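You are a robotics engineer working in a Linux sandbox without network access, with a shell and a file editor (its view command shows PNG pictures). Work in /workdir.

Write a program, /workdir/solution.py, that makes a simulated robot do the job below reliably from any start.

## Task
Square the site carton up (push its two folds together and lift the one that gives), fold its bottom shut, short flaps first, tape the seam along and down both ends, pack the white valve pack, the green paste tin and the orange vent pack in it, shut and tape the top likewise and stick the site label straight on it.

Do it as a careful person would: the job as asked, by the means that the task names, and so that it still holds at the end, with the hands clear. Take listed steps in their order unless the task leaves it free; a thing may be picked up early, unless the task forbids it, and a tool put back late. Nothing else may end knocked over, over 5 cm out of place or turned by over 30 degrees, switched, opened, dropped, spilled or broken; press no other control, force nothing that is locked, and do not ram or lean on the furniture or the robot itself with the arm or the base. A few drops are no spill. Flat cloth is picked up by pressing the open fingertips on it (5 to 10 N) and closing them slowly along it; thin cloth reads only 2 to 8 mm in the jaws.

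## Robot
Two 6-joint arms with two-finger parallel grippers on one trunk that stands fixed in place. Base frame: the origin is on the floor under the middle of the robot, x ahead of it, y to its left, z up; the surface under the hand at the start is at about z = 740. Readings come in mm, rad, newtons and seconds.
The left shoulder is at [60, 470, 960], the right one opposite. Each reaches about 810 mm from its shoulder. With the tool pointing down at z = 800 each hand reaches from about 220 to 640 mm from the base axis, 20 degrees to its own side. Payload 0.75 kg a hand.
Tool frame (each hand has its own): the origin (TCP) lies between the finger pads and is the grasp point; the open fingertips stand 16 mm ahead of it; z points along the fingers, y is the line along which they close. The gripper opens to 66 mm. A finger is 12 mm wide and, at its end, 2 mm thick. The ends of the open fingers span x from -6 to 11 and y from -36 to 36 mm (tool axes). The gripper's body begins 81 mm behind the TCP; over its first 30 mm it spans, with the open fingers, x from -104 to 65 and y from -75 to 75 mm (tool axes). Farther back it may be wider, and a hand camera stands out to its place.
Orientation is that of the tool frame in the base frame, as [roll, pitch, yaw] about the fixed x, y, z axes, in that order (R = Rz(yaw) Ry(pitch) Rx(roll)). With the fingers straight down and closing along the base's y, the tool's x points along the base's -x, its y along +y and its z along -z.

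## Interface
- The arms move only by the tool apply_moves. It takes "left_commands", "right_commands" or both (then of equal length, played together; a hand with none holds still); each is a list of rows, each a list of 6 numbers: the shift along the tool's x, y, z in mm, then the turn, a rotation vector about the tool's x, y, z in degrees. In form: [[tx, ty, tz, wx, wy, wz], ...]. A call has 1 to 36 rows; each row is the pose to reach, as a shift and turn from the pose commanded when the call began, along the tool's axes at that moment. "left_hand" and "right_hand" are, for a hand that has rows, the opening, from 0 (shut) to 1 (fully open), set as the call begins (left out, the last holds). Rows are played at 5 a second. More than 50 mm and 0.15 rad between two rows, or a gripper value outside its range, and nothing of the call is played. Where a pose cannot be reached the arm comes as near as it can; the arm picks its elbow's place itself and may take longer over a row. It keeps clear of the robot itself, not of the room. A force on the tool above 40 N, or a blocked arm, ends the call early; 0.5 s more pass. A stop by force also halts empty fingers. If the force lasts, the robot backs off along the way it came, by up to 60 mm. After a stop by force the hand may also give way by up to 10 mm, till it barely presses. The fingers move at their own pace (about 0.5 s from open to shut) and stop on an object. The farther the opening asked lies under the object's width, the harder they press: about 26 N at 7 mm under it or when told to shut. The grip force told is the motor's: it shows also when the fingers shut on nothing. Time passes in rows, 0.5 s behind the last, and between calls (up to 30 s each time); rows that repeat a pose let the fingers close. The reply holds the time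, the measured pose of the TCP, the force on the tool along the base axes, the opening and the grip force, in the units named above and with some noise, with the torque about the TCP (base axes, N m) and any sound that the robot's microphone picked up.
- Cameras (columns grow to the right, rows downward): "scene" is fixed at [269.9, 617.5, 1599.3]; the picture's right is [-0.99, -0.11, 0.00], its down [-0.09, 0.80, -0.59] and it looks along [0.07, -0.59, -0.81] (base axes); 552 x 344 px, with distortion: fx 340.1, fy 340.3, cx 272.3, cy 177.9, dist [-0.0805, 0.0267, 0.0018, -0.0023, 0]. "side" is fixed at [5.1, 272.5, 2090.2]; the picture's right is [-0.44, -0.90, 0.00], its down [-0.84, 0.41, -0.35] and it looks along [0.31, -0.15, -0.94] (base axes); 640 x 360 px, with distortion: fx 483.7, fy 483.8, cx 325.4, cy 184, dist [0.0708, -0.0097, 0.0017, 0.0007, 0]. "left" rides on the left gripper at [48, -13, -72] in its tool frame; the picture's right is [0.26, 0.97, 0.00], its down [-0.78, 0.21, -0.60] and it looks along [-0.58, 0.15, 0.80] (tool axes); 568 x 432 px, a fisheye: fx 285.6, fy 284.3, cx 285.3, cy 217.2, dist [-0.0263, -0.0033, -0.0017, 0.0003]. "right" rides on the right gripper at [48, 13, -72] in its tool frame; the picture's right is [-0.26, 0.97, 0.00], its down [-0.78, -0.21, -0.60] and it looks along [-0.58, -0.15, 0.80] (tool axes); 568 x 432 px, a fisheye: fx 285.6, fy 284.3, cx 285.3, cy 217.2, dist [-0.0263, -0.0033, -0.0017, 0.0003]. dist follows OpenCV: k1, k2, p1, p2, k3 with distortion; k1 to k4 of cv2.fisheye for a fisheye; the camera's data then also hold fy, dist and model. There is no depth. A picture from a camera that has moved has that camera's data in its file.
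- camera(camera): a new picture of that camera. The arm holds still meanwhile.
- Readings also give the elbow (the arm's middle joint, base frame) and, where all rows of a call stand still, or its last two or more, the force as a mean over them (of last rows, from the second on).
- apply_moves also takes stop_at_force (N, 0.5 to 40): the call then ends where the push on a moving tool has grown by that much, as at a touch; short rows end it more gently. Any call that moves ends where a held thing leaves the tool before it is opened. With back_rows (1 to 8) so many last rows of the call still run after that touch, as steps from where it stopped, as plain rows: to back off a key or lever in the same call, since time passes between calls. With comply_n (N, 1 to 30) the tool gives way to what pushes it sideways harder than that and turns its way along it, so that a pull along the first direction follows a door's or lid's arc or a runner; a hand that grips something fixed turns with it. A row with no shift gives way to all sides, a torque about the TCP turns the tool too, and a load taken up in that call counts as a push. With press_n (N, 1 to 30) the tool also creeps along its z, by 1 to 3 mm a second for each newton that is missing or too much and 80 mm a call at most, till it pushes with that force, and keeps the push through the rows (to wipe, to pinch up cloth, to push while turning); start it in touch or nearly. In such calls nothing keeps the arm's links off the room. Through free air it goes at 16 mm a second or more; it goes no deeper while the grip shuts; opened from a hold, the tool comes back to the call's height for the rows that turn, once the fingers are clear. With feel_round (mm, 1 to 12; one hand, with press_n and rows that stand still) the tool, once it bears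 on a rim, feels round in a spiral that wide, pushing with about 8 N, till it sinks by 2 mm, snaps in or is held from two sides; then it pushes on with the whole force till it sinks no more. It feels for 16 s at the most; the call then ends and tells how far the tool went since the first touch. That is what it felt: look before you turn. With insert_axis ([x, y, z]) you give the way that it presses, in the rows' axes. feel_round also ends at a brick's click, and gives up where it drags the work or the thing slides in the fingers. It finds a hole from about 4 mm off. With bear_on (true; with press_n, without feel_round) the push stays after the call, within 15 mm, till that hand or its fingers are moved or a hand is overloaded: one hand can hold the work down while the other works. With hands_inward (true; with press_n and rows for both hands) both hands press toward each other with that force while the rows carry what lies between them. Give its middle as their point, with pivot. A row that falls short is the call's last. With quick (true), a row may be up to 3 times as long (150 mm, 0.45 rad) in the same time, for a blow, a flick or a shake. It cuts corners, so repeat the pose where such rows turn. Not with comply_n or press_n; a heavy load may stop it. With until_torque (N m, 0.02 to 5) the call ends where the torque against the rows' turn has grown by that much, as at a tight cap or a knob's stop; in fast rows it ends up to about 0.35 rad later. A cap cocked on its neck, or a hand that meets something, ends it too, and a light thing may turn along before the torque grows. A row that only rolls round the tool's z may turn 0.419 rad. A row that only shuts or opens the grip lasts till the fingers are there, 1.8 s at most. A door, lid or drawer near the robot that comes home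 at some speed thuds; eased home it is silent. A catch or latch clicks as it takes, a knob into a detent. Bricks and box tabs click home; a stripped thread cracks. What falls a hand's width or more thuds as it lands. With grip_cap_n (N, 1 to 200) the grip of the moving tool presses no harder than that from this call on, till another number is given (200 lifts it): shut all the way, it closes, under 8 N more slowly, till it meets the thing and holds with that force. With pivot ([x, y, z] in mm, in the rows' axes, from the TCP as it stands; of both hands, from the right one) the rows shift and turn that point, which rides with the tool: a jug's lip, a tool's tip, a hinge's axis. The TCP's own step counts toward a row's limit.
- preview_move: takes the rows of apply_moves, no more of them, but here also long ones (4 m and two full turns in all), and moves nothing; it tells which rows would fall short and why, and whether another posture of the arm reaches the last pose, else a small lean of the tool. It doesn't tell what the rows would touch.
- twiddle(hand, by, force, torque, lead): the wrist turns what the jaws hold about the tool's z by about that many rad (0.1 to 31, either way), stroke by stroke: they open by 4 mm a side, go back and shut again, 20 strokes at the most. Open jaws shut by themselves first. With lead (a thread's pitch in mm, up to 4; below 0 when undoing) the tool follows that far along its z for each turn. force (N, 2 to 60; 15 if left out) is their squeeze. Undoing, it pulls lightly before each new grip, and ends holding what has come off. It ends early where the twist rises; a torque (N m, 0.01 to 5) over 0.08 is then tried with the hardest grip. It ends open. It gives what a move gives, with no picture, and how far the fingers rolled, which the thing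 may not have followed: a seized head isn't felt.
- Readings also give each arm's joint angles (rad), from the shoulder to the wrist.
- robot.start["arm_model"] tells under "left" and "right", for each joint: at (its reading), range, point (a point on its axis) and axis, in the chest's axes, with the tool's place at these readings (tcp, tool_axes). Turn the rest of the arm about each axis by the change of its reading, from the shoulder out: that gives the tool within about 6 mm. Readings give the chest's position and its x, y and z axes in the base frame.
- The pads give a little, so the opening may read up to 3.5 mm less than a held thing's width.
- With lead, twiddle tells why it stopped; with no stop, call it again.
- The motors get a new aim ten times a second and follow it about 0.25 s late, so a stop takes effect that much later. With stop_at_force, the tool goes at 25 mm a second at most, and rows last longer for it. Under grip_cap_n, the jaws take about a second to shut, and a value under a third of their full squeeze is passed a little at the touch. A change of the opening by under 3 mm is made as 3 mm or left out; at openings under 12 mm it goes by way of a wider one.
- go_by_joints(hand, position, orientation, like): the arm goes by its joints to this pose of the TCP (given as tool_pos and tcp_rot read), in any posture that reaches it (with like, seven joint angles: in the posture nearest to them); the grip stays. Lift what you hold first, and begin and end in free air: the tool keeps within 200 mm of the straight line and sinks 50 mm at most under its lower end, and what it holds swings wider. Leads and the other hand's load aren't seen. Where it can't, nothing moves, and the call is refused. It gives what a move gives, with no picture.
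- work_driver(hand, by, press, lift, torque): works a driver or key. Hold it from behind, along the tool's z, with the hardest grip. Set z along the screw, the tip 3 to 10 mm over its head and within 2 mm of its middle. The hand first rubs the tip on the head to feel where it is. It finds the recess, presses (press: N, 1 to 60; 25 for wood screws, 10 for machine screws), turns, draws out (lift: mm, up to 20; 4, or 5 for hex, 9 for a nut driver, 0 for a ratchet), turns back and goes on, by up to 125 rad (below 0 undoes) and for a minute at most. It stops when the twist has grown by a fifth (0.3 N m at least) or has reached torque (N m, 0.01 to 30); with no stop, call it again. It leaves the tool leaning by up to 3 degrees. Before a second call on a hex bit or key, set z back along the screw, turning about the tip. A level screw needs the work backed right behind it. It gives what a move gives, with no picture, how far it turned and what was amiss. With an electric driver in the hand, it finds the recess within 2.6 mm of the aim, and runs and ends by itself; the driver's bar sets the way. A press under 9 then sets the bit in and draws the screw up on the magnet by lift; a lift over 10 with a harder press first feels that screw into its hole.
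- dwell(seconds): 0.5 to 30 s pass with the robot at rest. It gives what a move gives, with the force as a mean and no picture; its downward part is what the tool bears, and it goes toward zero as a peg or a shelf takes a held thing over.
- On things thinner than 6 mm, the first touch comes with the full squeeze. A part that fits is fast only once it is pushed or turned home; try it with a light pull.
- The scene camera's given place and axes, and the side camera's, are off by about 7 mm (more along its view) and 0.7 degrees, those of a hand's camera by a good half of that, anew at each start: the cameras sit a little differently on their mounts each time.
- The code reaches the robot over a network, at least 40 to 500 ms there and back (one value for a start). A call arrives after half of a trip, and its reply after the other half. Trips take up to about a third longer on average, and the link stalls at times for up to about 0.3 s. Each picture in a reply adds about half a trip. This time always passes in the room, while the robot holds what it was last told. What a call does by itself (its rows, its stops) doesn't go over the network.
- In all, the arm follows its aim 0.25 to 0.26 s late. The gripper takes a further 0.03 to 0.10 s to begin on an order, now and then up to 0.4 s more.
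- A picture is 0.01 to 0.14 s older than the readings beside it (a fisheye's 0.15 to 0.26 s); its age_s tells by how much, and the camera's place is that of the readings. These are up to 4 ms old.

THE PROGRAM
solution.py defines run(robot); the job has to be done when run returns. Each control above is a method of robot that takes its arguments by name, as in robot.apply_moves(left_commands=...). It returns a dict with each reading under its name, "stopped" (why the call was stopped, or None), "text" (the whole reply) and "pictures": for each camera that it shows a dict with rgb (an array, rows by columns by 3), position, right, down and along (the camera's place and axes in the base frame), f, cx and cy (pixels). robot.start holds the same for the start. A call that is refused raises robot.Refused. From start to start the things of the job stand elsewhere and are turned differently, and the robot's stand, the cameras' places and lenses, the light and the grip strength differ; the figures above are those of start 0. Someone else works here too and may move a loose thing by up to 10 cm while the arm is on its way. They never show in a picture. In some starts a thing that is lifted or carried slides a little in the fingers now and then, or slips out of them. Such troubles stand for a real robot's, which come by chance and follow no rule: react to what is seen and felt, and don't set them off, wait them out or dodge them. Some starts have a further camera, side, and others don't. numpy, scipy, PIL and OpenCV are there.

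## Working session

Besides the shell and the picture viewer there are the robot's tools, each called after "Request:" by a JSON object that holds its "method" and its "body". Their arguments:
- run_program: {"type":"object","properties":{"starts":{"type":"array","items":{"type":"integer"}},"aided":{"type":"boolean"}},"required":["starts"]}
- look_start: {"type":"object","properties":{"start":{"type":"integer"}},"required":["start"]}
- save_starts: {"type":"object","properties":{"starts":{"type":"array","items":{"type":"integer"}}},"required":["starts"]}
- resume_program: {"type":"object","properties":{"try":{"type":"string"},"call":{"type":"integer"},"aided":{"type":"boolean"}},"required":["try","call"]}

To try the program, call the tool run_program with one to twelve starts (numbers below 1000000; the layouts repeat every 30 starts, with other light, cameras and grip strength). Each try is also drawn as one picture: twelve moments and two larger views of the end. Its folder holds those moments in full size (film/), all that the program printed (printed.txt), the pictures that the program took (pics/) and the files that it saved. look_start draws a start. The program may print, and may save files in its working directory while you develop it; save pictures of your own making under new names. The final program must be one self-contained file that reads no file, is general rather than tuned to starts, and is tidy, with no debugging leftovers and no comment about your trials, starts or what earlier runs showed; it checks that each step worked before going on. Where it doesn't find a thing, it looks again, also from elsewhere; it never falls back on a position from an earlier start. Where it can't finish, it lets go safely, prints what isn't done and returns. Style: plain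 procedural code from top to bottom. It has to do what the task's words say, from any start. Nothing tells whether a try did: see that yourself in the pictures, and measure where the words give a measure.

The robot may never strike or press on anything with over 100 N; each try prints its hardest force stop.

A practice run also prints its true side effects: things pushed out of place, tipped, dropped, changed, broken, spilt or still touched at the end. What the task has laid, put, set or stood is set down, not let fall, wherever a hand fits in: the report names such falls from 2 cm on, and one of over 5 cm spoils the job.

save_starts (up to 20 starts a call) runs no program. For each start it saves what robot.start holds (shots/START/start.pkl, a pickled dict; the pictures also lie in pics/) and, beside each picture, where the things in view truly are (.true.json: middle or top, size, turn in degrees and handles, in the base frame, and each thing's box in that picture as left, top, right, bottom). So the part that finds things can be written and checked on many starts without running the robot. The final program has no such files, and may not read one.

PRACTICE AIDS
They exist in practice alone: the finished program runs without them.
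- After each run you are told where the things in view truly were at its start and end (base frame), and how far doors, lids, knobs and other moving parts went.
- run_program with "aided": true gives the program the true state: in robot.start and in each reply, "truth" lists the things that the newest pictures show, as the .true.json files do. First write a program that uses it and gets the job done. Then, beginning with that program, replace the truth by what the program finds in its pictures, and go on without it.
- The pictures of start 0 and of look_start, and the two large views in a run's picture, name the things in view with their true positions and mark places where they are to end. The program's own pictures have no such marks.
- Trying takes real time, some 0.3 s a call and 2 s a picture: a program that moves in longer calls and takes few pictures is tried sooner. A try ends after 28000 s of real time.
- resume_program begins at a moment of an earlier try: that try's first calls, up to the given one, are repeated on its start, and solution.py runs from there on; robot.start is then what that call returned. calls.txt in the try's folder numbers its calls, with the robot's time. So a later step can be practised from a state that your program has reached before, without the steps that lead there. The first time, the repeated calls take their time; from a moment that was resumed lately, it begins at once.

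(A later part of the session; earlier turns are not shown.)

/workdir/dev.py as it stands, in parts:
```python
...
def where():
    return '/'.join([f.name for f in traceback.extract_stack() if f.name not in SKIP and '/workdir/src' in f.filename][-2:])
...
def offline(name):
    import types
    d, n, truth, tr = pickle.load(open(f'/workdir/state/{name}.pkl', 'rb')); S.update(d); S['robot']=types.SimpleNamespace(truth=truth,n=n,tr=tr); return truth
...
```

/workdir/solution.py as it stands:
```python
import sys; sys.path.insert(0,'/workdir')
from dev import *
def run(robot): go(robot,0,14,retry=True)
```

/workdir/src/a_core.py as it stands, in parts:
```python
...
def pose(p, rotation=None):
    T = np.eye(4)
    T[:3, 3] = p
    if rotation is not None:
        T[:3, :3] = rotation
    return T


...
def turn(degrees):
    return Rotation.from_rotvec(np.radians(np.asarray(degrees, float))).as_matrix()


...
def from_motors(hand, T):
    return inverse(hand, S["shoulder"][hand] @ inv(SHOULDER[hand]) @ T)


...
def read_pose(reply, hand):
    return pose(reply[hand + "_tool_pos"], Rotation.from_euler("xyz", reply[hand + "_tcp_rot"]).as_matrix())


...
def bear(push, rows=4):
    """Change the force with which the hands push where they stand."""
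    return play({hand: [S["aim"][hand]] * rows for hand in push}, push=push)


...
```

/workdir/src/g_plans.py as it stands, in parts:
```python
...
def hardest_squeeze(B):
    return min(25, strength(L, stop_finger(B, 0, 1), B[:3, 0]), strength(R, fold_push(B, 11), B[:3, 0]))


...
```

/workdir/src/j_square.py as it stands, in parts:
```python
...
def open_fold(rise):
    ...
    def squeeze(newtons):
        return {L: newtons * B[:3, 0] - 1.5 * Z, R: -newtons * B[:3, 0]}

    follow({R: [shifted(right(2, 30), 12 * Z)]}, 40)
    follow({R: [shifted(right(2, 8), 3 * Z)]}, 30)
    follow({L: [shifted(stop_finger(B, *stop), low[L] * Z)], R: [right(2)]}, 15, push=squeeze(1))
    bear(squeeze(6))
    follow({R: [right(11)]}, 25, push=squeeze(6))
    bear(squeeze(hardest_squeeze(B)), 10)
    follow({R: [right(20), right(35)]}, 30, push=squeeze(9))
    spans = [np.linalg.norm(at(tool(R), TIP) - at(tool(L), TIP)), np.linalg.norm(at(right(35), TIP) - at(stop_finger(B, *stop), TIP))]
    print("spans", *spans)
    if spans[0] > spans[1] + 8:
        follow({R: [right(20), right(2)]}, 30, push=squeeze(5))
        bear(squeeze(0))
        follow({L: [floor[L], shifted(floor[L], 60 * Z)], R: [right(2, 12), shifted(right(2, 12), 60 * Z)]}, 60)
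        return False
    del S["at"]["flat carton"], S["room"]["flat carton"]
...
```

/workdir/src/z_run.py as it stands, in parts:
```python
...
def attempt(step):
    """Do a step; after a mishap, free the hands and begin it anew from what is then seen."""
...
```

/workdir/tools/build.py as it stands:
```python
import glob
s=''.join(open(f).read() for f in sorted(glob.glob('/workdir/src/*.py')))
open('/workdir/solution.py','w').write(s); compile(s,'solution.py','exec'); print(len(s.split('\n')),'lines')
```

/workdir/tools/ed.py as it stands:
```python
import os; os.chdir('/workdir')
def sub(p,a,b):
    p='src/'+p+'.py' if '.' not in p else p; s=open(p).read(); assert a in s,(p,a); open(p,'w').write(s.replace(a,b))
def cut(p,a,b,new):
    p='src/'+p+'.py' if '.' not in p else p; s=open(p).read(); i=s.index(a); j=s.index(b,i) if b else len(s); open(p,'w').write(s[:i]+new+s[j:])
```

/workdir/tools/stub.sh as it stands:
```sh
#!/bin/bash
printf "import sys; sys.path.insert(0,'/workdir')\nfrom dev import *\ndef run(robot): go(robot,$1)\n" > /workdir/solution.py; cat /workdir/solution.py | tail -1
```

Request:
{"method": "run_program", "body": {"starts": [0,1,2,3,5,7], "aided": true}}

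```text
start 0: the program ran to its end; ended at 427 s after 214 calls; force stops 0; side effects: none; picture: runs/063_start0/film.png
truly, at the start (base frame, mm): site carton middle [462.0, -67.0, 742.0], turned -129.0 degrees; white valve pack middle [324.0, 153.0, 759.0], turned -93.0 degrees; site carton inside top [428.0, -39.0, 818.0], turned -129.0 degrees; green paste tin middle [417.0, 369.0, 758.0], turned 136.0 degrees; orange vent pack middle [303.0, 369.0, 756.0], turned 7.0 degrees; site label middle [481.0, 210.0, 815.0], turned -122.0 degrees; site carton back bottom flap middle [299.0, -127.0, 751.0], turned to 0.0 degrees (shut 90.0, open 0.0); site carton back wall middle [368.0, -184.0, 751.0], turned to 178.0 degrees (shut 90.0, open 0.0); site carton front bottom flap middle [393.0, -11.0, 742.0], turned to 0.0 degrees (shut 90.0, open 0.0); site carton left bottom flap middle [419.0, 14.0, 748.0], turned to 0.0 degrees (shut 90.0, open 0.0); site carton left wall middle [484.0, -40.0, 748.0], turned to 2.0 degrees (shut 90.0, open 0.0); site carton back top flap middle [436.0, -240.0, 751.0], turned to 0.0 degrees (shut 90.0, open 0.0); label feeder middle [503.0, 196.0, 777.0], turned -122.0 degrees; site carton front top flap middle [531.0, -123.0, 742.0], turned to 0.0 degrees (shut 90.0, open 0.0); site carton left top flap middle [550.0, -94.0, 748.0], turned to 0.0 degrees (shut 90.0, open 0.0); blue tape gun middle [409.0, -432.0, 769.0], turned 14.0 degrees
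truly, at the end (base frame, mm): site carton middle [394.0, -68.0, 742.0], turned -79.0 degrees; white valve pack middle [320.0, 239.0, 759.0], turned -169.0 degrees; site carton inside top [350.0, -77.0, 818.0], turned -79.0 degrees; green paste tin middle [417.0, 369.0, 758.0], turned 136.0 degrees; orange vent pack middle [303.0, 369.0, 756.0], turned 7.0 degrees; site label middle [481.0, 210.0, 815.0], turned -122.0 degrees; blue tape gun middle [498.0, -701.0, 769.0], turned 14.0 degrees; site carton right bottom flap middle [348.0, -266.0, 744.0], turned to -0.1 degrees (shut 90.0, open 0.0)
truly, parts that move: site carton back bottom flap turns from 90 (shut) to 0 (open) degrees: 0 at the start, 0 to 0.2 on the way, 0.2 at the end; site carton back wall turns from 90 (shut) to 0 (open) degrees: 178 at the start, 175.8 to 178 on the way, 178 at the end; site carton front bottom flap turns from 90 (shut) to 0 (open) degrees: 0 at the start, 0 to 0.3 on the way, 0.3 at the end; site carton left bottom flap turns from 90 (shut) to 0 (open) degrees: 0 at the start, -0.1 to 0 on the way, -0.1 at the end; site carton left wall turns from 90 (shut) to 0 (open) degrees: 2 at the start, 2 to 4.2 on the way, 2 at the end; site carton back top flap turns from 90 (shut) to 0 (open) degrees: 0 at the start, 0 to 0.2 on the way, 0.2 at the end; site carton front top flap turns from 90 (shut) to 0 (open) degrees: 0 at the start, 0 to 0.3 on the way, 0.3 at the end; site carton left top flap turns from 90 (shut) to 0 (open) degrees: 0 at the start, 0 to 0.1 on the way, 0.1 at the end

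start 1: the program ran to its end; ended at 403 s after 163 calls; force stops 0; side effects: none; picture: runs/063_start1/film.png
truly, at the start (base frame, mm): site carton middle [291.0, -157.0, 742.0], turned -75.0 degrees; white valve pack middle [283.0, 149.0, 759.0], turned -95.0 degrees; site carton inside top [248.0, -168.0, 818.0], turned -75.0 degrees; green paste tin middle [378.0, 182.0, 758.0], turned 69.0 degrees; orange vent pack middle [307.0, 47.0, 756.0], turned -37.0 degrees; site label middle [499.0, 118.0, 815.0], turned -79.0 degrees; site carton back wall middle [330.0, -302.0, 751.0], turned to 178.0 degrees (shut 90.0, open 0.0); site carton back top flap middle [415.0, -279.0, 751.0], turned to 0.0 degrees (shut 90.0, open 0.0); label feeder middle [524.0, 123.0, 777.0], turned -79.0 degrees; site carton front top flap middle [377.0, -134.0, 742.0], turned to 0.0 degrees (shut 90.0, open 0.0); site carton right wall middle [339.0, -336.0, 744.0], turned to 2.0 degrees (shut 90.0, open 0.0); site carton right top flap middle [421.0, -314.0, 744.0], turned to -0.0 degrees (shut 90.0, open 0.0); site carton left wall middle [282.0, -123.0, 748.0], turned to 2.0 degrees (shut 90.0, open 0.0); site carton left top flap middle [364.0, -101.0, 748.0], turned to 0.0 degrees (shut 90.0, open 0.0); site carton back bottom flap middle [244.0, -325.0, 751.0], turned to 0.0 degrees (shut 90.0, open 0.0); site carton front bottom flap middle [205.0, -180.0, 742.0], turned to 0.0 degrees (shut 90.0, open 0.0)
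truly, at the end (base frame, mm): site carton middle [427.0, -273.0, 742.0], turned -73.0 degrees; white valve pack middle [283.0, 149.0, 759.0], turned -95.0 degrees; site carton inside top [384.0, -286.0, 818.0], turned -73.0 degrees; green paste tin middle [378.0, 182.0, 758.0], turned 69.0 degrees; orange vent pack middle [299.0, 260.0, 756.0], turned -12.0 degrees; site label middle [499.0, 118.0, 815.0], turned -79.0 degrees; site carton back bottom flap middle [386.0, -443.0, 751.0], turned to 0.0 degrees (shut 90.0, open 0.0); site carton right bottom flap middle [400.0, -475.0, 744.0], turned to 0.1 degrees (shut 90.0, open 0.0); site carton back wall middle [471.0, -416.0, 751.0], turned to 178.0 degrees (shut 90.0, open 0.0); site carton right wall middle [481.0, -450.0, 744.0], turned to 2.0 degrees (shut 90.0, open 0.0); site carton front bottom flap middle [342.0, -299.0, 742.0], turned to 0.1 degrees (shut 90.0, open 0.0); site carton back top flap middle [556.0, -390.0, 751.0], turned to 0.1 degrees (shut 90.0, open 0.0); blue tape gun middle [564.0, -679.0, 769.0], turned 14.0 degrees; site carton left bottom flap middle [335.0, -265.0, 748.0], turned to 0.0 degrees (shut 90.0, open 0.0)
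truly, parts that move: site carton back wall turns from 90 (shut) to 0 (open) degrees: 178 at the start, 174.9 to 178 on the way, 178 at the end; site carton back top flap turns from 90 (shut) to 0 (open) degrees: 0 at the start, 0 to 0.1 on the way, 0.1 at the end; site carton front top flap turns from 90 (shut) to 0 (open) degrees: 0 at the start, 0 to 0 on the way, 0 at the end; site carton right wall turns from 90 (shut) to 0 (open) degrees: 2 at the start, 2 to 5.1 on the way, 2 at the end; site carton right top flap turns from 90 (shut) to 0 (open) degrees: -0 at the start, -0 to 0.2 on the way, 0.2 at the end; site carton left wall turns from 90 (shut) to 0 (open) degrees: 2 at the start, 2 to 5.1 on the way, 2 at the end; site carton left top flap turns from 90 (shut) to 0 (open) degrees: 0 at the start, 0 to 0.1 on the way, 0.1 at the end; site carton back bottom flap turns from 90 (shut) to 0 (open) degrees: 0 at the start, 0 to 0 on the way, 0 at the end

start 2: the program ran to its end; ended at 1181 s after 480 calls; force stops 0; side effects: none; picture: runs/063_start2/film.png
truly, at the start (base frame, mm): site carton middle [440.0, -182.0, 742.0], turned -64.0 degrees; white valve pack middle [422.0, 49.0, 759.0], turned -157.0 degrees; site carton inside top [400.0, -202.0, 818.0], turned -64.0 degrees; green paste tin middle [297.0, 72.0, 758.0], turned 47.0 degrees; orange vent pack middle [311.0, 218.0, 756.0], turned 43.0 degrees; site label middle [556.0, 100.0, 815.0], turned -59.0 degrees; site carton left bottom flap middle [348.0, -188.0, 748.0], turned to 0.0 degrees (shut 90.0, open 0.0); site carton left wall middle [425.0, -150.0, 748.0], turned to 2.0 degrees (shut 90.0, open 0.0); site carton front bottom flap middle [361.0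, -221.0, 742.0], turned to 0.0 degrees (shut 90.0, open 0.0); site carton left top flap middle [501.0, -113.0, 748.0], turned to 0.0 degrees (shut 90.0, open 0.0); site carton front top flap middle [520.0, -142.0, 742.0], turned to 0.0 degrees (shut 90.0, open 0.0); site carton back bottom flap middle [427.0, -356.0, 751.0], turned to 0.0 degrees (shut 90.0, open 0.0); site carton back wall middle [507.0, -316.0, 751.0], turned to 178.0 degrees (shut 90.0, open 0.0); label feeder middle [578.0, 113.0, 777.0], turned -59.0 degrees; site carton back top flap middle [586.0, -277.0, 751.0], turned to 0.0 degrees (shut 90.0, open 0.0); blue tape gun middle [469.0, -557.0, 769.0], turned 29.0 degrees
truly, at the end (base frame, mm): site carton middle [406.0, -191.0, 866.0], turned -26.0 degrees; white valve pack middle [420.0, 125.0, 759.0], turned 178.0 degrees; site carton inside top [440.0, -122.0, 911.0], turned -26.0 degrees; green paste tin middle [424.0, 215.0, 758.0], turned 45.0 degrees; orange vent pack middle [311.0, 218.0, 756.0], turned 43.0 degrees; site label middle [556.0, 100.0, 815.0], turned -59.0 degrees; blue tape gun middle [521.0, -689.0, 769.0], turned 5.0 degrees; site carton front bottom flap middle [423.0, -157.0, 917.0], turned to 90.2 degrees (shut 90.0, open 0.0); site carton right bottom flap middle [505.0, -154.0, 913.0], turned to 90.0 degrees (shut 90.0, open 0.0)
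truly, parts that move: site carton left bottom flap turns from 90 (shut) to 0 (open) degrees: 0 at the start, -0.1 to 137.8 on the way, 90 at the end; site carton left wall turns from 90 (shut) to 0 (open) degrees: 2 at the start, 2 to 135 on the way, 90.3 at the end; site carton front bottom flap turns from 90 (shut) to 0 (open) degrees: 0 at the start, -2.2 to 90.3 on the way, 90.2 at the end; site carton left top flap turns from 90 (shut) to 0 (open) degrees: 0 at the start, 0 to 0 on the way, -0 at the end; site carton front top flap turns from 90 (shut) to 0 (open) degrees: 0 at the start, -1.2 to 2.7 on the way, 1 at the end; site carton back bottom flap turns from 90 (shut) to 0 (open) degrees: 0 at the start, -0.8 to 90.3 on the way, 90.3 at the end; site carton back wall turns from 90 (shut) to 0 (open) degrees: 178 at the start, 45 to 178 on the way, 89.7 at the end; site carton back top flap turns from 90 (shut) to 0 (open) degrees: 0 at the start, -1 to 4.6 on the way, 0.4 at the end

start 3: the program ran to its end; ended at 394 s after 189 calls; force stops 0; side effects: none; picture: runs/063_start3/film.png
truly, at the start (base frame, mm): site carton middle [415.0, 25.0, 742.0], turned -90.0 degrees; white valve pack middle [358.0, 182.0, 759.0], turned 168.0 degrees; site carton inside top [370.0, 25.0, 818.0], turned -90.0 degrees; green paste tin middle [583.0, 135.0, 758.0], turned -13.0 degrees; orange vent pack middle [320.0, 335.0, 756.0], turned 155.0 degrees; site label middle [530.0, 250.0, 815.0], turned -90.0 degrees; site carton front bottom flap middle [326.0, 25.0, 742.0], turned to 0.0 degrees (shut 90.0, open 0.0); site carton back bottom flap middle [326.0, -125.0, 751.0], turned to 0.0 degrees (shut 90.0, open 0.0); site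 carton left bottom flap middle [330.0, 60.0, 748.0], turned to 0.0 degrees (shut 90.0, open 0.0); site carton right bottom flap middle [330.0, -160.0, 744.0], turned to -0.0 degrees (shut 90.0, open 0.0); site carton back wall middle [415.0, -125.0, 751.0], turned to 178.0 degrees (shut 90.0, open 0.0); site carton left wall middle [415.0, 60.0, 748.0], turned to 2.0 degrees (shut 90.0, open 0.0); site carton right wall middle [415.0, -160.0, 744.0], turned to 2.0 degrees (shut 90.0, open 0.0); site carton front top flap middle [504.0, 25.0, 742.0], turned to 0.0 degrees (shut 90.0, open 0.0); site carton left top flap middle [500.0, 60.0, 748.0], turned to 0.0 degrees (shut 90.0, open 0.0); site carton back top flap middle [504.0, -125.0, 751.0], turned to 0.0 degrees (shut 90.0, open 0.0)
truly, at the end (base frame, mm): white valve pack middle [423.0, 341.0, 759.0], turned 92.0 degrees; site carton inside top [364.0, 24.0, 818.0], turned -99.0 degrees; green paste tin middle [582.0, 381.0, 758.0], turned -63.0 degrees; orange vent pack middle [320.0, 335.0, 756.0], turned 155.0 degrees; site label middle [530.0, 250.0, 815.0], turned -90.0 degrees; blue tape gun middle [516.0, -498.0, 769.0], turned 14.0 degrees
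truly, parts that move: site carton front bottom flap turns from 90 (shut) to 0 (open) degrees: 0 at the start, 0 to 0.2 on the way, 0.2 at the end; site carton back bottom flap turns from 90 (shut) to 0 (open) degrees: 0 at the start, 0 to 0.3 on the way, 0.3 at the end; site carton left bottom flap turns from 90 (shut) to 0 (open) degrees: 0 at the start, 0 to 0.1 on the way, 0.1 at the end; site carton right bottom flap turns from 90 (shut) to 0 (open) degrees: -0 at the start, -0.1 to 0.2 on the way, -0.1 at the end; site carton back wall turns from 90 (shut) to 0 (open) degrees: 178 at the start, 175.6 to 178 on the way, 178 at the end; site carton left wall turns from 90 (shut) to 0 (open) degrees: 2 at the start, 2 to 4.4 on the way, 2 at the end; site carton right wall turns from 90 (shut) to 0 (open) degrees: 2 at the start, 2 to 4.4 on the way, 2 at the end; site carton front top flap turns from 90 (shut) to 0 (open) degrees: 0 at the start, 0 to 0.7 on the way, 0.7 at the end

start 5: the program ran to its end; ended at 364 s after 159 calls; force stops 0; side effects: none; picture: runs/063_start5/film.png
truly, at the start (base frame, mm): site carton middle [423.0, -116.0, 742.0], turned -94.0 degrees; white valve pack middle [445.0, 146.0, 759.0], turned 69.0 degrees; site carton inside top [378.0, -113.0, 818.0], turned -94.0 degrees; green paste tin middle [532.0, 293.0, 758.0], turned 38.0 degrees; orange vent pack middle [309.0, 281.0, 756.0], turned -130.0 degrees; site label middle [562.0, 133.0, 815.0], turned -76.0 degrees; label feeder middle [588.0, 139.0, 777.0], turned -76.0 degrees; site carton left bottom flap middle [340.0, -75.0, 748.0], turned to 0.0 degrees (shut 90.0, open 0.0); site carton front bottom flap middle [334.0, -110.0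, 742.0], turned to 0.0 degrees (shut 90.0, open 0.0); site carton back bottom flap middle [325.0, -260.0, 751.0], turned to 0.0 degrees (shut 90.0, open 0.0); site carton left wall middle [425.0, -81.0, 748.0], turned to 2.0 degrees (shut 90.0, open 0.0); site carton back wall middle [414.0, -265.0, 751.0], turned to 178.0 degrees (shut 90.0, open 0.0); site carton left top flap middle [510.0, -86.0, 748.0], turned to 0.0 degrees (shut 90.0, open 0.0); site carton front top flap middle [512.0, -121.0, 742.0], turned to 0.0 degrees (shut 90.0, open 0.0); site carton back top flap middle [502.0, -271.0, 751.0], turned to 0.0 degrees (shut 90.0, open 0.0); carton leaflet middle [677.0, -189.0, 873.0], turned -102.0 degrees
truly, at the end (base frame, mm): site carton middle [410.0, -162.0, 742.0], turned -94.0 degrees; white valve pack middle [444.0, 195.0, 759.0], turned -7.0 degrees; site carton inside top [366.0, -158.0, 818.0], turned -94.0 degrees; green paste tin middle [532.0, 293.0, 758.0], turned 38.0 degrees; orange vent pack middle [309.0, 281.0, 756.0], turned -130.0 degrees; site label middle [562.0, 133.0, 815.0], turned -76.0 degrees; site carton right wall middle [397.0, -346.0, 744.0], turned to 2.0 degrees (shut 90.0, open 0.0); site carton right bottom flap middle [312.0, -340.0, 744.0], turned to -0.0 degrees (shut 90.0, open 0.0); blue tape gun middle [565.0, -549.0, 769.0], turned 14.0 degrees; site carton back wall middle [399.0, -311.0, 751.0], turned to 178.0 degrees (shut 90.0, open 0.0); site carton back bottom flap middle [311.0, -305.0, 751.0], turned to 0.1 degrees (shut 90.0, open 0.0); site carton back top flap middle [488.0, -318.0, 751.0], turned to 0.1 degrees (shut 90.0, open 0.0)
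truly, parts that move: site carton left bottom flap turns from 90 (shut) to 0 (open) degrees: 0 at the start, 0 to 0 on the way, 0 at the end; site carton front bottom flap turns from 90 (shut) to 0 (open) degrees: 0 at the start, 0 to 0 on the way, 0 at the end; site carton back bottom flap turns from 90 (shut) to 0 (open) degrees: 0 at the start, 0 to 0.1 on the way, 0.1 at the end; site carton left wall turns from 90 (shut) to 0 (open) degrees: 2 at the start, 2 to 5.3 on the way, 2 at the end; site carton back wall turns from 90 (shut) to 0 (open) degrees: 178 at the start, 174.7 to 178 on the way, 178 at the end; site carton left top flap turns from 90 (shut) to 0 (open) degrees: 0 at the start, 0 to 0.1 on the way, 0.1 at the end; site carton front top flap turns from 90 (shut) to 0 (open) degrees: 0 at the start, 0 to 0 on the way, 0 at the end; site carton back top flap turns from 90 (shut) to 0 (open) degrees: 0 at the start, 0 to 0.1 on the way, 0.1 at the end

start 7: the program ran to its end; ended at 342 s after 161 calls; force stops 0; side effects: none; picture: runs/063_start7/film.png
truly, at the start (base frame, mm): site carton middle [436.0, -106.0, 742.0], turned -86.0 degrees; white valve pack middle [322.0, 173.0, 759.0], turned 131.0 degrees; site carton inside top [391.0, -109.0, 818.0], turned -86.0 degrees; green paste tin middle [375.0, 342.0, 758.0], turned 79.0 degrees; orange vent pack middle [455.0, 257.0, 756.0], turned -59.0 degrees; site label middle [560.0, 132.0, 815.0], turned -72.0 degrees; site carton left bottom flap middle [349.0, -77.0, 748.0], turned to 0.0 degrees (shut 90.0, open 0.0); site carton front bottom flap middle [347.0, -112.0, 742.0], turned to 0.0 degrees (shut 90.0, open 0.0); site carton left wall middle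 [434.0, -71.0, 748.0], turned to 2.0 degrees (shut 90.0, open 0.0); site carton back bottom flap middle [357.0, -262.0, 751.0], turned to 0.0 degrees (shut 90.0, open 0.0); site carton left top flap middle [518.0, -66.0, 748.0], turned to 0.0 degrees (shut 90.0, open 0.0); site carton back wall middle [445.0, -256.0, 751.0], turned to 178.0 degrees (shut 90.0, open 0.0); site carton front top flap middle [525.0, -101.0, 742.0], turned to 0.0 degrees (shut 90.0, open 0.0); site carton right bottom flap middle [363.0, -296.0, 744.0], turned to -0.0 degrees (shut 90.0, open 0.0); site carton right wall middle [448.0, -291.0, 744.0], turned to 2.0 degrees (shut 90.0, open 0.0); site carton back top flap middle [534.0, -250.0, 751.0], turned to 0.0 degrees (shut 90.0, open 0.0)
truly, at the end (base frame, mm): site carton middle [428.0, -116.0, 742.0], turned -86.0 degrees; white valve pack middle [324.0, 181.0, 759.0], turned -179.0 degrees; site carton inside top [384.0, -119.0, 818.0], turned -86.0 degrees; green paste tin middle [375.0, 342.0, 758.0], turned 79.0 degrees; orange vent pack middle [455.0, 257.0, 756.0], turned -59.0 degrees; site label middle [560.0, 132.0, 815.0], turned -72.0 degrees; blue tape gun middle [443.0, -621.0, 769.0], turned 14.0 degrees; site carton right bottom flap middle [358.0, -307.0, 744.0], turned to 0.1 degrees (shut 90.0, open 0.0); site carton right wall middle [443.0, -301.0, 744.0], turned to 2.0 degrees (shut 90.0, open 0.0); site carton back bottom flap middle [351.0, -272.0, 751.0], turned to 0.3 degrees (shut 90.0, open 0.0); site carton back wall middle [440.0, -265.0, 751.0], turned to 178.0 degrees (shut 90.0, open 0.0)
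truly, parts that move: site carton left bottom flap turns from 90 (shut) to 0 (open) degrees: 0 at the start, 0 to 0.1 on the way, 0.1 at the end; site carton front bottom flap turns from 90 (shut) to 0 (open) degrees: 0 at the start, 0 to 0.3 on the way, 0.3 at the end; site carton left wall turns from 90 (shut) to 0 (open) degrees: 2 at the start, 2 to 4.2 on the way, 2 at the end; site carton back bottom flap turns from 90 (shut) to 0 (open) degrees: 0 at the start, 0 to 0.3 on the way, 0.3 at the end; site carton left top flap turns from 90 (shut) to 0 (open) degrees: 0 at the start, 0 to 0.3 on the way, 0.3 at the end; site carton back wall turns from 90 (shut) to 0 (open) degrees: 178 at the start, 175.8 to 178 on the way, 178 at the end; site carton front top flap turns from 90 (shut) to 0 (open) degrees: 0 at the start, 0 to 0.1 on the way, 0.1 at the end; site carton right bottom flap turns from 90 (shut) to 0 (open) degrees: -0 at the start, -0 to 0.1 on the way, 0.1 at the end
```

```bash
cd /workdir; sed -n '/== 2/,$p' runs/063_start7/log.txt | cut -c1-170 | head -8; grep -h "open_fold:8[0-3]" runs/063_start7/trace.txt | head -4; grep -hc blocked runs/063_start*/log.txt; sed -n '/== 2/,$p' runs/063_start2/log.txt | cut -c1-200
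```

```text
 108 == 2 square the carton up t=219
 112 open_fold flat carton True [ 443. -223.] -85 err [ 2.  -1.8] -1.0
 120   [stopped: stopped in row 10 (right hand): the arm was blocked; the commanded pose is now the measure square_up/open_fold ]
 120 Mishap: stopped in row 10 (right hand): the arm was blocked; the commanded pose is now the measured one
 120    AT open_fold:81 < square_up:123 < attempt:60
 123   [ ['heard: thud'] lift_clear/withdraw ]
 131 open_fold flat carton False [ 443. -223.] -85 err [-6.1 31.2] -1.0
 131 Mishap: the flat carton is no longer where it was
119 apply_ open_fold:80  L7 [417. -31. 753.] F[ 2.  2. -3.] w0.0 R7 [ 460. -402.  799.] F[ 1. -6. -5.] w25.4 
120 apply_ open_fold:81  L10 [414. -32. 752.] F[0. 0. 0.] w0.0 R10 [ 461. -402.  799.] F[ 1. -1.  0.] w24.6 
2
2
0
2
2
2
 149 == 2 square the carton up t=344
 153 open_fold flat carton True [ 456. -315.] -64 err [ 1.8 -1.5] -1.6
 162 spans 345.3 349.0
 171 square_up share 0.95 K [ 452. -307.  779.] -65 err [-0.4 -0.3  0.1] [-0.1  0.1  0.3] upper [-2.  1. -0. -1.] true [-0.  0.  0.  0.] shear -62/-62
 189 square_up share 0.89 K [ 431. -262.  816.] -65 err [-0.3  0.   0.3] [-0.   0.   0.2] upper [-1. -1. -0. -3.] true [-0.  0.  0.  0.] shear -13/-13
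 207 square_up share 0.91 K [ 426. -254.  818.] -65 err [ 0.7 -0.2  0.3] [0.1 0.  0.5] upper [ 1. -2.  0. -3.] true [-0.  0.  0.  0.] shear -5/-6
 207 CHECKPOINT s2_3 063_start2 207
 207 == 3 stand it up t=500
 217 CHECKPOINT s2_4 063_start2 217
 217 == 4 fold its bottom shut t=535
 224 place_carton share 0.91 K [ 399. -156.  867.] -36 err [ 0.5 -1.7 -0.4] [0.  0.1 0.5] upper [-0.  2.  0. -3.] true [-0.  1.  0.  0.] shear -4/-5
 242 fold_short share 0.89 K [ 393. -148.  866.] -34 err [ 0.  -1.6  0.1] [0.  0.1 0.3] upper [ 1.  2. 71. -3.] true [-0.  1. 73. -2.] shear -2/-3
 259 fold_short share 0.94 K [ 400. -151.  866.] -36 err [ 0.1 -1.2  0.2] [-0.  -0.   0.3] upper [70.  0. 71. -2.] true [71. -1. 73. -2.] shear -2/-3
 275 fold_back_flap share 0.93 K [ 403. -153.  867.] -36 err [0.8 0.1 0.4] [-0.  -0.2 -0.2] upper [88. 63. 87. -2.] true [88. 64. 88. -1.] shear -1/-1
 288 fold_front_flap share 0.90 K [ 409. -139.  866.] -32 err [ 0.1 -1.3  0.1] [-0.  -0.   0.1] upper [90. 80. 90. 82.] true [89. 79. 89. 81.] shear 0/-0
 299 fold_front_flap share 0.94 K [ 407. -142.  866.] -33 err [0.3 0.3 0.1] [ 0.  -0.1  0. ] upper [90. 90. 90. 90.] true [90. 90. 90. 90.] shear 0/0
 299 CHECKPOINT s2_5 063_start2 299
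 299 == 5 tape the bottom t=720
 302 take_gun tape gun True [ 515. -696.] 4 err [-1. -0.] 0.5
 305 take_gun tape gun True [ 516. -695.] 5 err [-2.1 -1. ] -0.4
 313 held gun True off grip [-1.6  0.1 -1.4 -0.7 -5.  -0.6] roller err [-3.4  1.7  5.1]
 343 rips 2 11 1
 344   [ ['heard: snap'] lay_gun/travel ]
 348 held gun True off grip [-4.1  0.6 -2.2 -1.3 -6.1 -0.7] roller err [-3.2 -4.5  4.3]
 353 CHECKPOINT s2_6 063_start2 353
 353 == 6 turn it over t=885
 359 place_carton share 0.87 K [ 407. -140.  866.] -33 err [ 0.2 -0.2  0.2] [-0.   0.   0.2] upper [90. 90. 90. 90.] true [90. 90. 90. 90.] shear 1/0
 368   [stopped: stopped in row 5 (right hand): the held thing left the tool; the commanded pose is now the attempt/turn_over ]
 397 Mishap: the carton does not look as it should
 397    AT see_carton:98 < turn_over:23 < attempt:60
 422 Mishap: the carton does not look as it should
 422    AT see_carton:98 < place_carton:164 < turn_over:7 < attempt:60
 447 Mishap: the carton does not look as it should
 447    AT see_carton:98 < place_carton:164 < turn_over:7 < attempt:60
 472 Mishap: the carton does not look as it should
 472    AT see_carton:98 < place_carton:164 < turn_over:7 < attempt:60
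 479 FAILED Trouble('the carton does not look as it should') attempt:70 < go:141
```

```bash
cd /workdir; cat > tools/fake.py <<'E'
import sys; sys.path.insert(0,'/workdir')
import dev; from dev import *
class Fake:
    class Refused(Exception): pass
    def __init__(s,tr,n,hook=None): s.tr=tr; s.n=n; s.hook=hook; s.truth={}
    def __getattr__(s,k):
        def g(**kw):
            s.n+=1; kind,r=pickle.load(open(f'/workdir/runs/{s.tr}/replies/{s.n}.pkl','rb'))
            if kind=='camera' and 'scene' in r['pictures']: return g(**kw)
            assert kind==k,(s.n,kind,k)
            for t in r.get('truth') or []: s.truth[t['name']]=dict(t,call=s.n)
            if s.hook: s.hook(k,kw,r)
            return r
        return g
E
cat > /tmp/b.py <<'E'
exec(open('/workdir/tools/fake.py').read())
def hook(k,kw,r):
    if k=='apply_moves' and len(kw.get('left_commands',[]))==10 and 'right_commands' in kw and 'open_fold' in where():
        o=[]
        for h in SIDE:
            row=kw[h+'_commands'][-1]; C=S['command'][h]@pose(row[:3],turn(row[3:])); g=gap(read_pose(r,h),C); m=gap(read_pose(S['reply'],h),read_pose(r,h))
            o+=[h[0],'lag %.0f %.1f'%(np.linalg.norm(g[:3]),np.linalg.norm(g[3:])),np.degrees(from_motors(h,C)-from_motors(h,read_pose(r,h))),'row %.0f moved %.1f'%(np.linalg.norm(row[:3]),np.linalg.norm(m[:3])),np.array(r[h+'_force']).round()]
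        print(cur,(r['stopped'] or 'ok')[8:26],*o)
for cur in (0,1,2,3,5,7):
    offline(f's{cur}_2'); S['robot']=Fake(S['robot'].tr,S['robot'].n,hook); dev.print=lambda *a:0
    try: dev.attempt(STEPS[2][1])
    except Exception as e: pass
E
python3 /tmp/b.py; grep -h "stopped" runs/063_start*/log.txt | cut -c1-130
```

```text
0 in row 10 (right h l lag 50 4.3 [ 3.6 -2.4 -1.6  0.6 -0.6  1.6] row 31 moved 0.5 [-2.  2. -1.] r lag 66 7.1 [ 8.  -1.   0.2  2.8  1.4 -0.1] row 50 moved 1.5 [ 0. -1.  0.]
1 in row 10 (right h l lag 59 6.4 [ 1.9 -2.6 -2.   0.6 -1.8  0.3] row 28 moved 1.8 [-2.  5.  1.] r lag 70 7.3 [7.8 0.1 0.2 2.9 1.9 0.5] row 57 moved 3.0 [-0.  0. -1.]
2  l lag 55 6.3 [-0.3 -2.9 -1.7  0.5 -1.7 -0. ] row 21 moved 4.4 [-4.  8.  2.] r lag 71 7.4 [7.4 0.2 0.2 2.4 1.8 0.4] row 61 moved 4.2 [ 20. -21.   2.]
3 in row 10 (right h l lag 81 7.7 [ 7.8 -2.  -1.4  2.4  0.7 -0.3] row 59 moved 1.4 [-1. -0. -0.] r lag 66 6.8 [ 7.6 -1.7 -1.1  2.8  0.8 -0.1] row 50 moved 4.8 [ 4.  0. -0.]
5 in row 10 (left ha l lag 93 7.7 [ 7.6 -2.4 -1.6  2.5 -0.5  0. ] row 66 moved 0.7 [-2.  2.  2.] r lag 47 5.5 [ 6.8 -0.9 -0.2  1.6  1.4  1. ] row 36 moved 3.8 [-1.  0.  1.]
7 in row 10 (right h l lag 76 6.1 [ 5.7 -2.6 -1.4  2.5 -0.6  0.2] row 52 moved 2.8 [0. 0. 0.] r lag 65 6.9 [ 8.  -0.8  0.2  2.3  1.7  0.8] row 50 moved 1.6 [ 1. -1.  0.]
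 173   [stopped: stopped in row 10 (right hand): the arm was blocked; the commanded pose is now the measure square_up/open_fold ]
 173 Mishap: stopped in row 10 (right hand): the arm was blocked; the commanded pose is now the measured one
 122   [stopped: stopped in row 10 (right hand): the arm was blocked; the commanded pose is now the measure square_up/open_fold ]
 122 Mishap: stopped in row 10 (right hand): the arm was blocked; the commanded pose is now the measured one
  89   [stopped: stopped in row 14 (left hand): the held thing left the tool; the commanded pose is now the move_good/travel ]
  89 Mishap: stopped in row 14 (left hand): the held thing left the tool; the commanded pose is now the measured one
 368   [stopped: stopped in row 5 (right hand): the held thing left the tool; the commanded pose is now the attempt/turn_over ]
 148   [stopped: stopped in row 10 (right hand): the arm was blocked; the commanded pose is now the measure square_up/open_fold ]
 148 Mishap: stopped in row 10 (right hand): the arm was blocked; the commanded pose is now the measured one
 118   [stopped: stopped in row 10 (left hand): the arm was blocked; the commanded pose is now the measured square_up/open_fold ]
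 118 Mishap: stopped in row 10 (left hand): the arm was blocked; the commanded pose is now the measured one
 120   [stopped: stopped in row 10 (right hand): the arm was blocked; the commanded pose is now the measure square_up/open_fold ]
 120 Mishap: stopped in row 10 (right hand): the arm was blocked; the commanded pose is now the measured one
```

```bash
cd /workdir; sed -n '/== 1/,/== 2/p' runs/063_start2/log.txt | cut -c1-200; sed -n '83,90p;360,380p' runs/063_start2/trace.txt;  grep turn_over runs/060_start4/trace.txt | grep apply | head -8; python3 -c "
import pickle
print(pickle.load(open('runs/063_start2/replies/368.pkl','rb'))[1]['text'][-300:])"
```

```text
  45 == 1 make room t=101
  51 prepare_squaring flat carton True [ 470. -257.] -63 err [-1.5  1.5] -1.3
  57 make_room valve pack True [420.  43.] 23 err [-0.2  0.5] 0.0
  61 take_good valve pack True [420.  44.] 23 err [0.3 0.1] -0.2
  80 make_room paste tin True [295.  68.] 0 err [ 0.5 -1. ] 46.6
  84 take_good paste tin True [295.  68.] 0 err [ 0.5 -0.7] 46.6
  89   [stopped: stopped in row 14 (left hand): the held thing left the tool; the commanded pose is now the move_good/travel ]
  89 Mishap: stopped in row 14 (left hand): the held thing left the tool; the commanded pose is now the measured one
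  89    AT travel:152 < move_good:95 < make_room:109 < prepare_squaring:46 < attempt:60
  94 While letting go: the paste tin has slipped out of the fingers
  94    AT travel:152 < move_good:95 < make_room:109 < prepare_squaring:46 < attempt:60
 106 prepare_squaring flat carton True [ 470. -257.] -63 err [-1.2  1.7] -1.3
 112 make_room paste tin True [426. 210.] 0 err [-2.5 -0.3] 44.6
 115 take_gun tape gun True [ 463. -561.] 28 err [ 0.1 -1.7] 0.9
 118 take_gun tape gun True [ 463. -560.] 29 err [-0.5 -2.3] 0.0
 127 held gun True off grip [-4.3  0.4 -1.  -0.7 -6.1 -1.7] roller err [-5.  -7.7  3.2]
 136 drag_flat flat carton True [ 472. -256.] -64 err [-3.4  0.9] -0.4
 149 prepare_squaring flat carton True [ 459. -318.] -64 err [-0.6  1.4] -1.2
 149 CHECKPOINT s2_2 063_start2 149
 149 == 2 square the carton up t=344
83 dwell still_there:44  
84 camera still_there:44 left 
85 apply_ take_good:45  L9 [298.  72. 779.] F[ 1. -1.  4.] w65.3 
86 apply_ take_good:47  L8 [298.  72. 778.] F[1. 0. 5.] w51.0 
87 apply_ take_good:54  L6 [299.  72. 805.] F[ 3. -2. -6.] w50.6 
88 apply_ travel:152  L14 [ 476.   88. 1051.] F[ 2. -2. -4.] w50.6 
89 apply_ travel:152  L14 [421. 226. 811.] F[-3.  2. -1.] w33.2 
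90 camera attempt:65 scene 
360 apply_ travel:152  L17 [340.  50. 965.] F[ 4. -5. -2.] w44.4 
361 apply_ travel:152  L5 [346.  29. 884.] F[-4.  5.  3.] w44.4 
362 apply_ travel:152  R10 [ 428. -261. 1217.] F[-5. -2. -5.] w43.8 
363 apply_ travel:152  R14 [ 481. -306.  889.] F[ 2. -1.  3.] w43.8 
364 apply_ turn_over:16  L9 [356. -10. 856.] F[-4.  7.  3.] w44.4 R9 [ 472. -266.  857.] F[ 0. -1.  4.] w43.8 
365 apply_ turn_over:17  L5 [351. -14. 858.] F[-2.  6. -0.] w44.2 R5 [ 469. -261.  858.] F[-0. -6.  0.] w44.0 
366 apply_ turn_over:19  L5 [350. -13. 892.] F[-0.  4. -5.] w44.2 R5 [ 468. -259.  897.] F[ 2. -4. -6.] w44.0 
367 apply_ turn_over:19  L7 [364.   4. 968.] F[-1.  2. -5.] w44.4 R7 [ 438. -260.  974.] F[ 9. -4. -4.] w44.4 
368 apply_ turn_over:19  L16 [365.   5. 966.] F[-0.  2. -1.] w43.8 R16 [ 440. -262.  972.] F[-1. -0. -0.] w43.8 
369 apply_ turn_over:19  L12 [362.  -2. 982.] F[0. 1. 3.] w43.8 R12 [ 432. -250.  975.] F[-4. -0.  2.] w43.8 
370 apply_ turn_over:19  L16 [366.  -2. 982.] F[-4.  3.  2.] w43.8 R16 [ 436. -247.  975.] F[-7. -0.  3.] w43.8 
371 apply_ turn_over:19  L16 [368.  -2. 984.] F[ 2. -1. -6.] w43.8 R16 [ 436. -243.  981.] F[ 0. -0. -5.] w43.8 
372 apply_ turn_over:19  L16 [364.  -3. 989.] F[ 4. -5. -4.] w43.8 R16 [ 431. -242.  988.] F[11.  1. -1.] w43.8 
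373 apply_ turn_over:19  L8 [366. -10. 889.] F[-3.  6.  3.] w43.8 R8 [ 433. -238.  883.] F[ 1. -1.  3.] w43.8 
374 apply_ turn_over:19  L11 [366. -12. 845.] F[-4.  4.  4.] w43.8 R11 [ 432. -238.  837.] F[-6. -2.  3.] w43.8 
375 apply_ turn_over:20  L4 [367.  -9. 840.] F[ 1. -2.  3.] w43.8 R4 [ 435. -240.  835.] F[ 0. -1.  2.] w43.8 
376 apply_ turn_over:21  L5 [376.  -1. 838.] F[ 2. -4. -3.] w43.8 R5 [ 444. -256.  834.] F[ 2.  0. -4.] w43.8 
377 apply_ turn_over:22  L8 [360.  37. 865.] F[ 5. -6. -5.] w43.8 R8 [ 459. -294.  862.] F[-1.  1. -5.] w43.8 
378 apply_ travel:152  L6 [ 376.   61. 1008.] F[ 5. -6. -3.] w65.8 
379 apply_ travel:152  L15 [ 337.   28. 1073.] F[-5.  9. -5.] w65.8 
380 dwell peer:27  
396 apply_ turn_over:16  L9 [365. -16. 858.] F[-4.  5.  4.] w44.0 R9 [ 461. -272.  847.] F[ 2. -0.  2.] w43.7 
398 apply_ turn_over:17  L5 [363. -18. 858.] F[-6.  8.  3.] w44.4 R5 [ 458. -265.  847.] F[ 6. -6.  2.] w44.0 
400 apply_ turn_over:19  L5 [359. -18. 894.] F[-0.  4. -6.] w44.8 R5 [ 458. -263.  886.] F[ 1. -4. -5.] w44.0 
402 apply_ turn_over:19  L7 [372.   5. 971.] F[-2.  4. -4.] w44.8 R7 [ 426. -256.  963.] F[10. -4. -4.] w44.0 
404 apply_ turn_over:19  L16 [374.   6. 971.] F[0. 3. 3.] w44.4 R16 [ 421. -254.  958.] F[-0. -4.  2.] w44.0 
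406 apply_ turn_over:19  L16 [378.   6. 970.] F[-6.  9.  2.] w44.4 R16 [ 426. -250.  957.] F[-6. -4.  3.] w44.4 
408 apply_ turn_over:19  L16 [380.   6. 973.] F[-1.  4. -6.] w44.4 R16 [ 429. -250.  963.] F[ 1. -4. -4.] w44.0 
410 apply_ turn_over:19  L16 [378.   5. 977.] F[ 7. -2. -4.] w44.4 R16 [ 425. -252.  969.] F[10. -4.  0.] w44.4 
the tool's z of: [3.665, -2.269]
right joints allow a turn about the tool's z of: [2.443, -3.665]
chest position: [0.0, -0.2, 959.9]
chest axes: [[1.0, 0.0, 0.0], [0.0, 1.0, 0.0], [0.0, 0.0, 1.0]]
stopped in row 5 (right hand): the held thing left the tool; the commanded pose is now the measured one
```

```bash
cd /workdir; cat > /tmp/e.py <<'E'
import sys; sys.path.insert(0,'/workdir/tools')
from ed import *
sub('j_square','''    bear(squeeze(hardest_squeeze(B)), 10)
''','''    for share in (0.55, 0.8, 1):
        bear(squeeze(share * hardest_squeeze(B)), 5)
''')
E
python3 /tmp/e.py
tools/stub.sh "6,6,before=lambda:spy('turn_over'),replay=('063_start2',363)"
```

```text
def run(robot): go(robot,6,6,before=lambda:spy('turn_over'),replay=('063_start2',363))
```

Request:
{"method": "resume_program", "body": {"try": "063_start2", "call": 363, "aided": true}}

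```text
start 2: the program ran to its end; ended at 950 s after 20 calls; force stops 1, the hardest at 42 N; side effects: site carton is still touched; site carton back bottom is still touched; site carton right bottom is still touched; picture: runs/064_start2/film.png
truly, at the start (base frame, mm): site carton middle [440.0, -182.0, 742.0], turned -64.0 degrees; white valve pack middle [422.0, 49.0, 759.0], turned -157.0 degrees; site carton inside top [400.0, -202.0, 818.0], turned -64.0 degrees; green paste tin middle [297.0, 72.0, 758.0], turned 47.0 degrees; orange vent pack middle [311.0, 218.0, 756.0], turned 43.0 degrees; site label middle [556.0, 100.0, 815.0], turned -59.0 degrees; site carton left bottom flap middle [348.0, -188.0, 748.0], turned to 0.0 degrees (shut 90.0, open 0.0); site carton left wall middle [425.0, -150.0, 748.0], turned to 2.0 degrees (shut 90.0, open 0.0); site carton front bottom flap middle [361.0, -221.0, 742.0], turned to 0.0 degrees (shut 90.0, open 0.0); site carton left top flap middle [501.0, -113.0, 748.0], turned to 0.0 degrees (shut 90.0, open 0.0); site carton front top flap middle [520.0, -142.0, 742.0], turned to 0.0 degrees (shut 90.0, open 0.0); site carton back bottom flap middle [427.0, -356.0, 751.0], turned to 0.0 degrees (shut 90.0, open 0.0); site carton back wall middle [507.0, -316.0, 751.0], turned to 178.0 degrees (shut 90.0, open 0.0); label feeder middle [578.0, 113.0, 777.0], turned -59.0 degrees; site carton back top flap middle [586.0, -277.0, 751.0], turned to 0.0 degrees (shut 90.0, open 0.0); blue tape gun middle [469.0, -557.0, 769.0], turned 29.0 degrees
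truly, at the end (base frame, mm): site carton middle [350.0, -156.0, 866.0], turned -46.0 degrees; white valve pack middle [420.0, 125.0, 759.0], turned 178.0 degrees; site carton inside top [404.0, -103.0, 911.0], turned -46.0 degrees; green paste tin middle [424.0, 215.0, 758.0], turned 45.0 degrees; orange vent pack middle [311.0, 218.0, 756.0], turned 43.0 degrees; site label middle [556.0, 100.0, 815.0], turned -59.0 degrees; site carton left bottom flap middle [353.0, -50.0, 913.0], turned to 90.0 degrees (shut 90.0, open 0.0); site carton right bottom flap middle [456.0, -155.0, 913.0], turned to 90.0 degrees (shut 90.0, open 0.0); site carton left wall middle [326.0, -22.0, 866.0], turned to 90.2 degrees (shut 90.0, open 0.0); site carton back bottom flap middle [432.0, -75.0, 917.0], turned to 90.3 degrees (shut 90.0, open 0.0); site carton right wall middle [483.0, -182.0, 866.0], turned to 90.2 degrees (shut 90.0, open 0.0); site carton front bottom flap middle [377.0, -130.0, 917.0], turned to 90.2 degrees (shut 90.0, open 0.0); site carton back wall middle [459.0, -48.0, 866.0], turned to 89.8 degrees (shut 90.0, open 0.0); site carton right top flap middle [482.0, -183.0, 781.0], turned to 0.0 degrees (shut 90.0, open 0.0); site carton left top flap middle [326.0, -23.0, 781.0], turned to -0.0 degrees (shut 90.0, open 0.0); site carton back top flap middle [455.0, -52.0, 778.0], turned to 7.6 degrees (shut 90.0, open 0.0)
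truly, parts that move: site carton left bottom flap turns from 90 (shut) to 0 (open) degrees: 0 at the start, -0.1 to 137.8 on the way, 90 at the end; site carton left wall turns from 90 (shut) to 0 (open) degrees: 2 at the start, 2 to 135 on the way, 90.2 at the end; site carton front bottom flap turns from 90 (shut) to 0 (open) degrees: 0 at the start, -2.2 to 90.3 on the way, 90.2 at the end; site carton left top flap turns from 90 (shut) to 0 (open) degrees: 0 at the start, 0 to 0 on the way, -0 at the end; site carton front top flap turns from 90 (shut) to 0 (open) degrees: 0 at the start, -4.7 to 2.7 on the way, -4.7 at the end; site carton back bottom flap turns from 90 (shut) to 0 (open) degrees: 0 at the start, -0.8 to 90.3 on the way, 90.3 at the end; site carton back wall turns from 90 (shut) to 0 (open) degrees: 178 at the start, 45 to 178 on the way, 89.8 at the end; site carton back top flap turns from 90 (shut) to 0 (open) degrees: 0 at the start, -1 to 7.6 on the way, 7.6 at the end
```

```bash
cd /workdir; cut -c1-220 runs/064_start2/log.txt
```

```text
 353 == 6 turn it over t=885
 359 place_carton share 0.87 K [ 407. -140.  866.] -33 err [ 0.2 -0.2  0.2] [-0.   0.   0.2] upper [90. 90. 90. 90.] true [90. 90. 90. 90.] shear 1/0
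 365    turn_over:16 L lag[0.1 0.5 0.7] F[-4.  6.  2.] w44.4 R lag[-0.8 -0.5 -0. ] F[ 1. -1.  3.] w43.8 K[ 0. -0.  0.][0. 0. 0.] up[nan 90. 90. 90.] sh0
 367    turn_over:17 L lag[-2.  -2.9  1.9] F[-4.  7. -1.] w42.0 R lag[-2.8  4.6 -0.2] F[ 3. -5.  2.] w44.0 K[-3.  0.  0.][ 0. -0.  1.] up[nan 90. 90. 90.] sh0
 369    turn_over:19 L lag[-7.2 -3.9 -3.7] F[-1.  4. -5.] w44.4 R lag[-3.   6.9 -1.3] F[ 2. -4. -6.] w44.0 K[-5.  2. 30.][-3. -1.  2.] up[nan 90. 90. 90.] sh0
 370   [stopped: stopped in row 7 (left hand): the held thing left the tool; the commanded pose is now the  turn_over ]
 372    turn_over:19 L lag[-8.2 -9.2 10.9] F[ 0. -1. -4.] w42.7 R lag[-10.5  19.4   7.2] F[ 8.  1. -3.] w43.8 K[-12.  27.   0.][  0.   0. -13.] up[nan 90. 90. 90.] sh0
 373    turn_over:19 L lag[-8.2 -9.2 10.9] F[ 0. -1. -4.] w42.7 R lag[-10.5  19.4   7.2] F[ 8.  1. -3.] w43.8 K[-12.  27.   0.][  0.   0. -13.] up[nan 90. 90. 90.] sh0
 375    turn_over:19 L lag[-8.3 -9.7 14.5] F[ 1. -0.  3.] w42.7 R lag[-10.1  17.9   6.7] F[-3. -0.  3.] w43.8 K[-12.  27.   0.][  0.   0. -13.] up[nan 90. 90. 90.] sh0
 377    turn_over:19 L lag[-8.7 -9.  13.8] F[-4.  4.  1.] w42.7 R lag[-8.8 17.8  7.5] F[-6. -1.  3.] w43.8 K[-12.  27.   0.][  0.   0. -13.] up[nan 90. 90. 90.] sh0
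 379    turn_over:19 L lag[-8.4 -8.5 12.2] F[ 2. -0. -5.] w42.7 R lag[-8.3 18.3  7.4] F[ 3. -0. -4.] w43.8 K[-12.  27.   0.][  0.   0. -13.] up[nan 90. 90. 90.] sh0
 381    turn_over:19 L lag[-9.6 -9.  12.3] F[ 6. -6. -4.] w42.7 R lag[-9.2 18.4  6.9] F[ 8.  1. -3.] w43.8 K[-12.  27.   0.][  0.   0. -13.] up[nan 90. 90. 90.] sh0
 382   [stopped: stopped in row 8 (right hand): the force on the tool passed its limit at 42 N (the reading turn_over ]
 382 FAILED Trouble('stopped in row 8 (right hand): the force on the tool passed its limit at 42 N (the readings are from after the stop); the commanded pose is now the measured one') play:289 < follow:329 < turn_over:19
```

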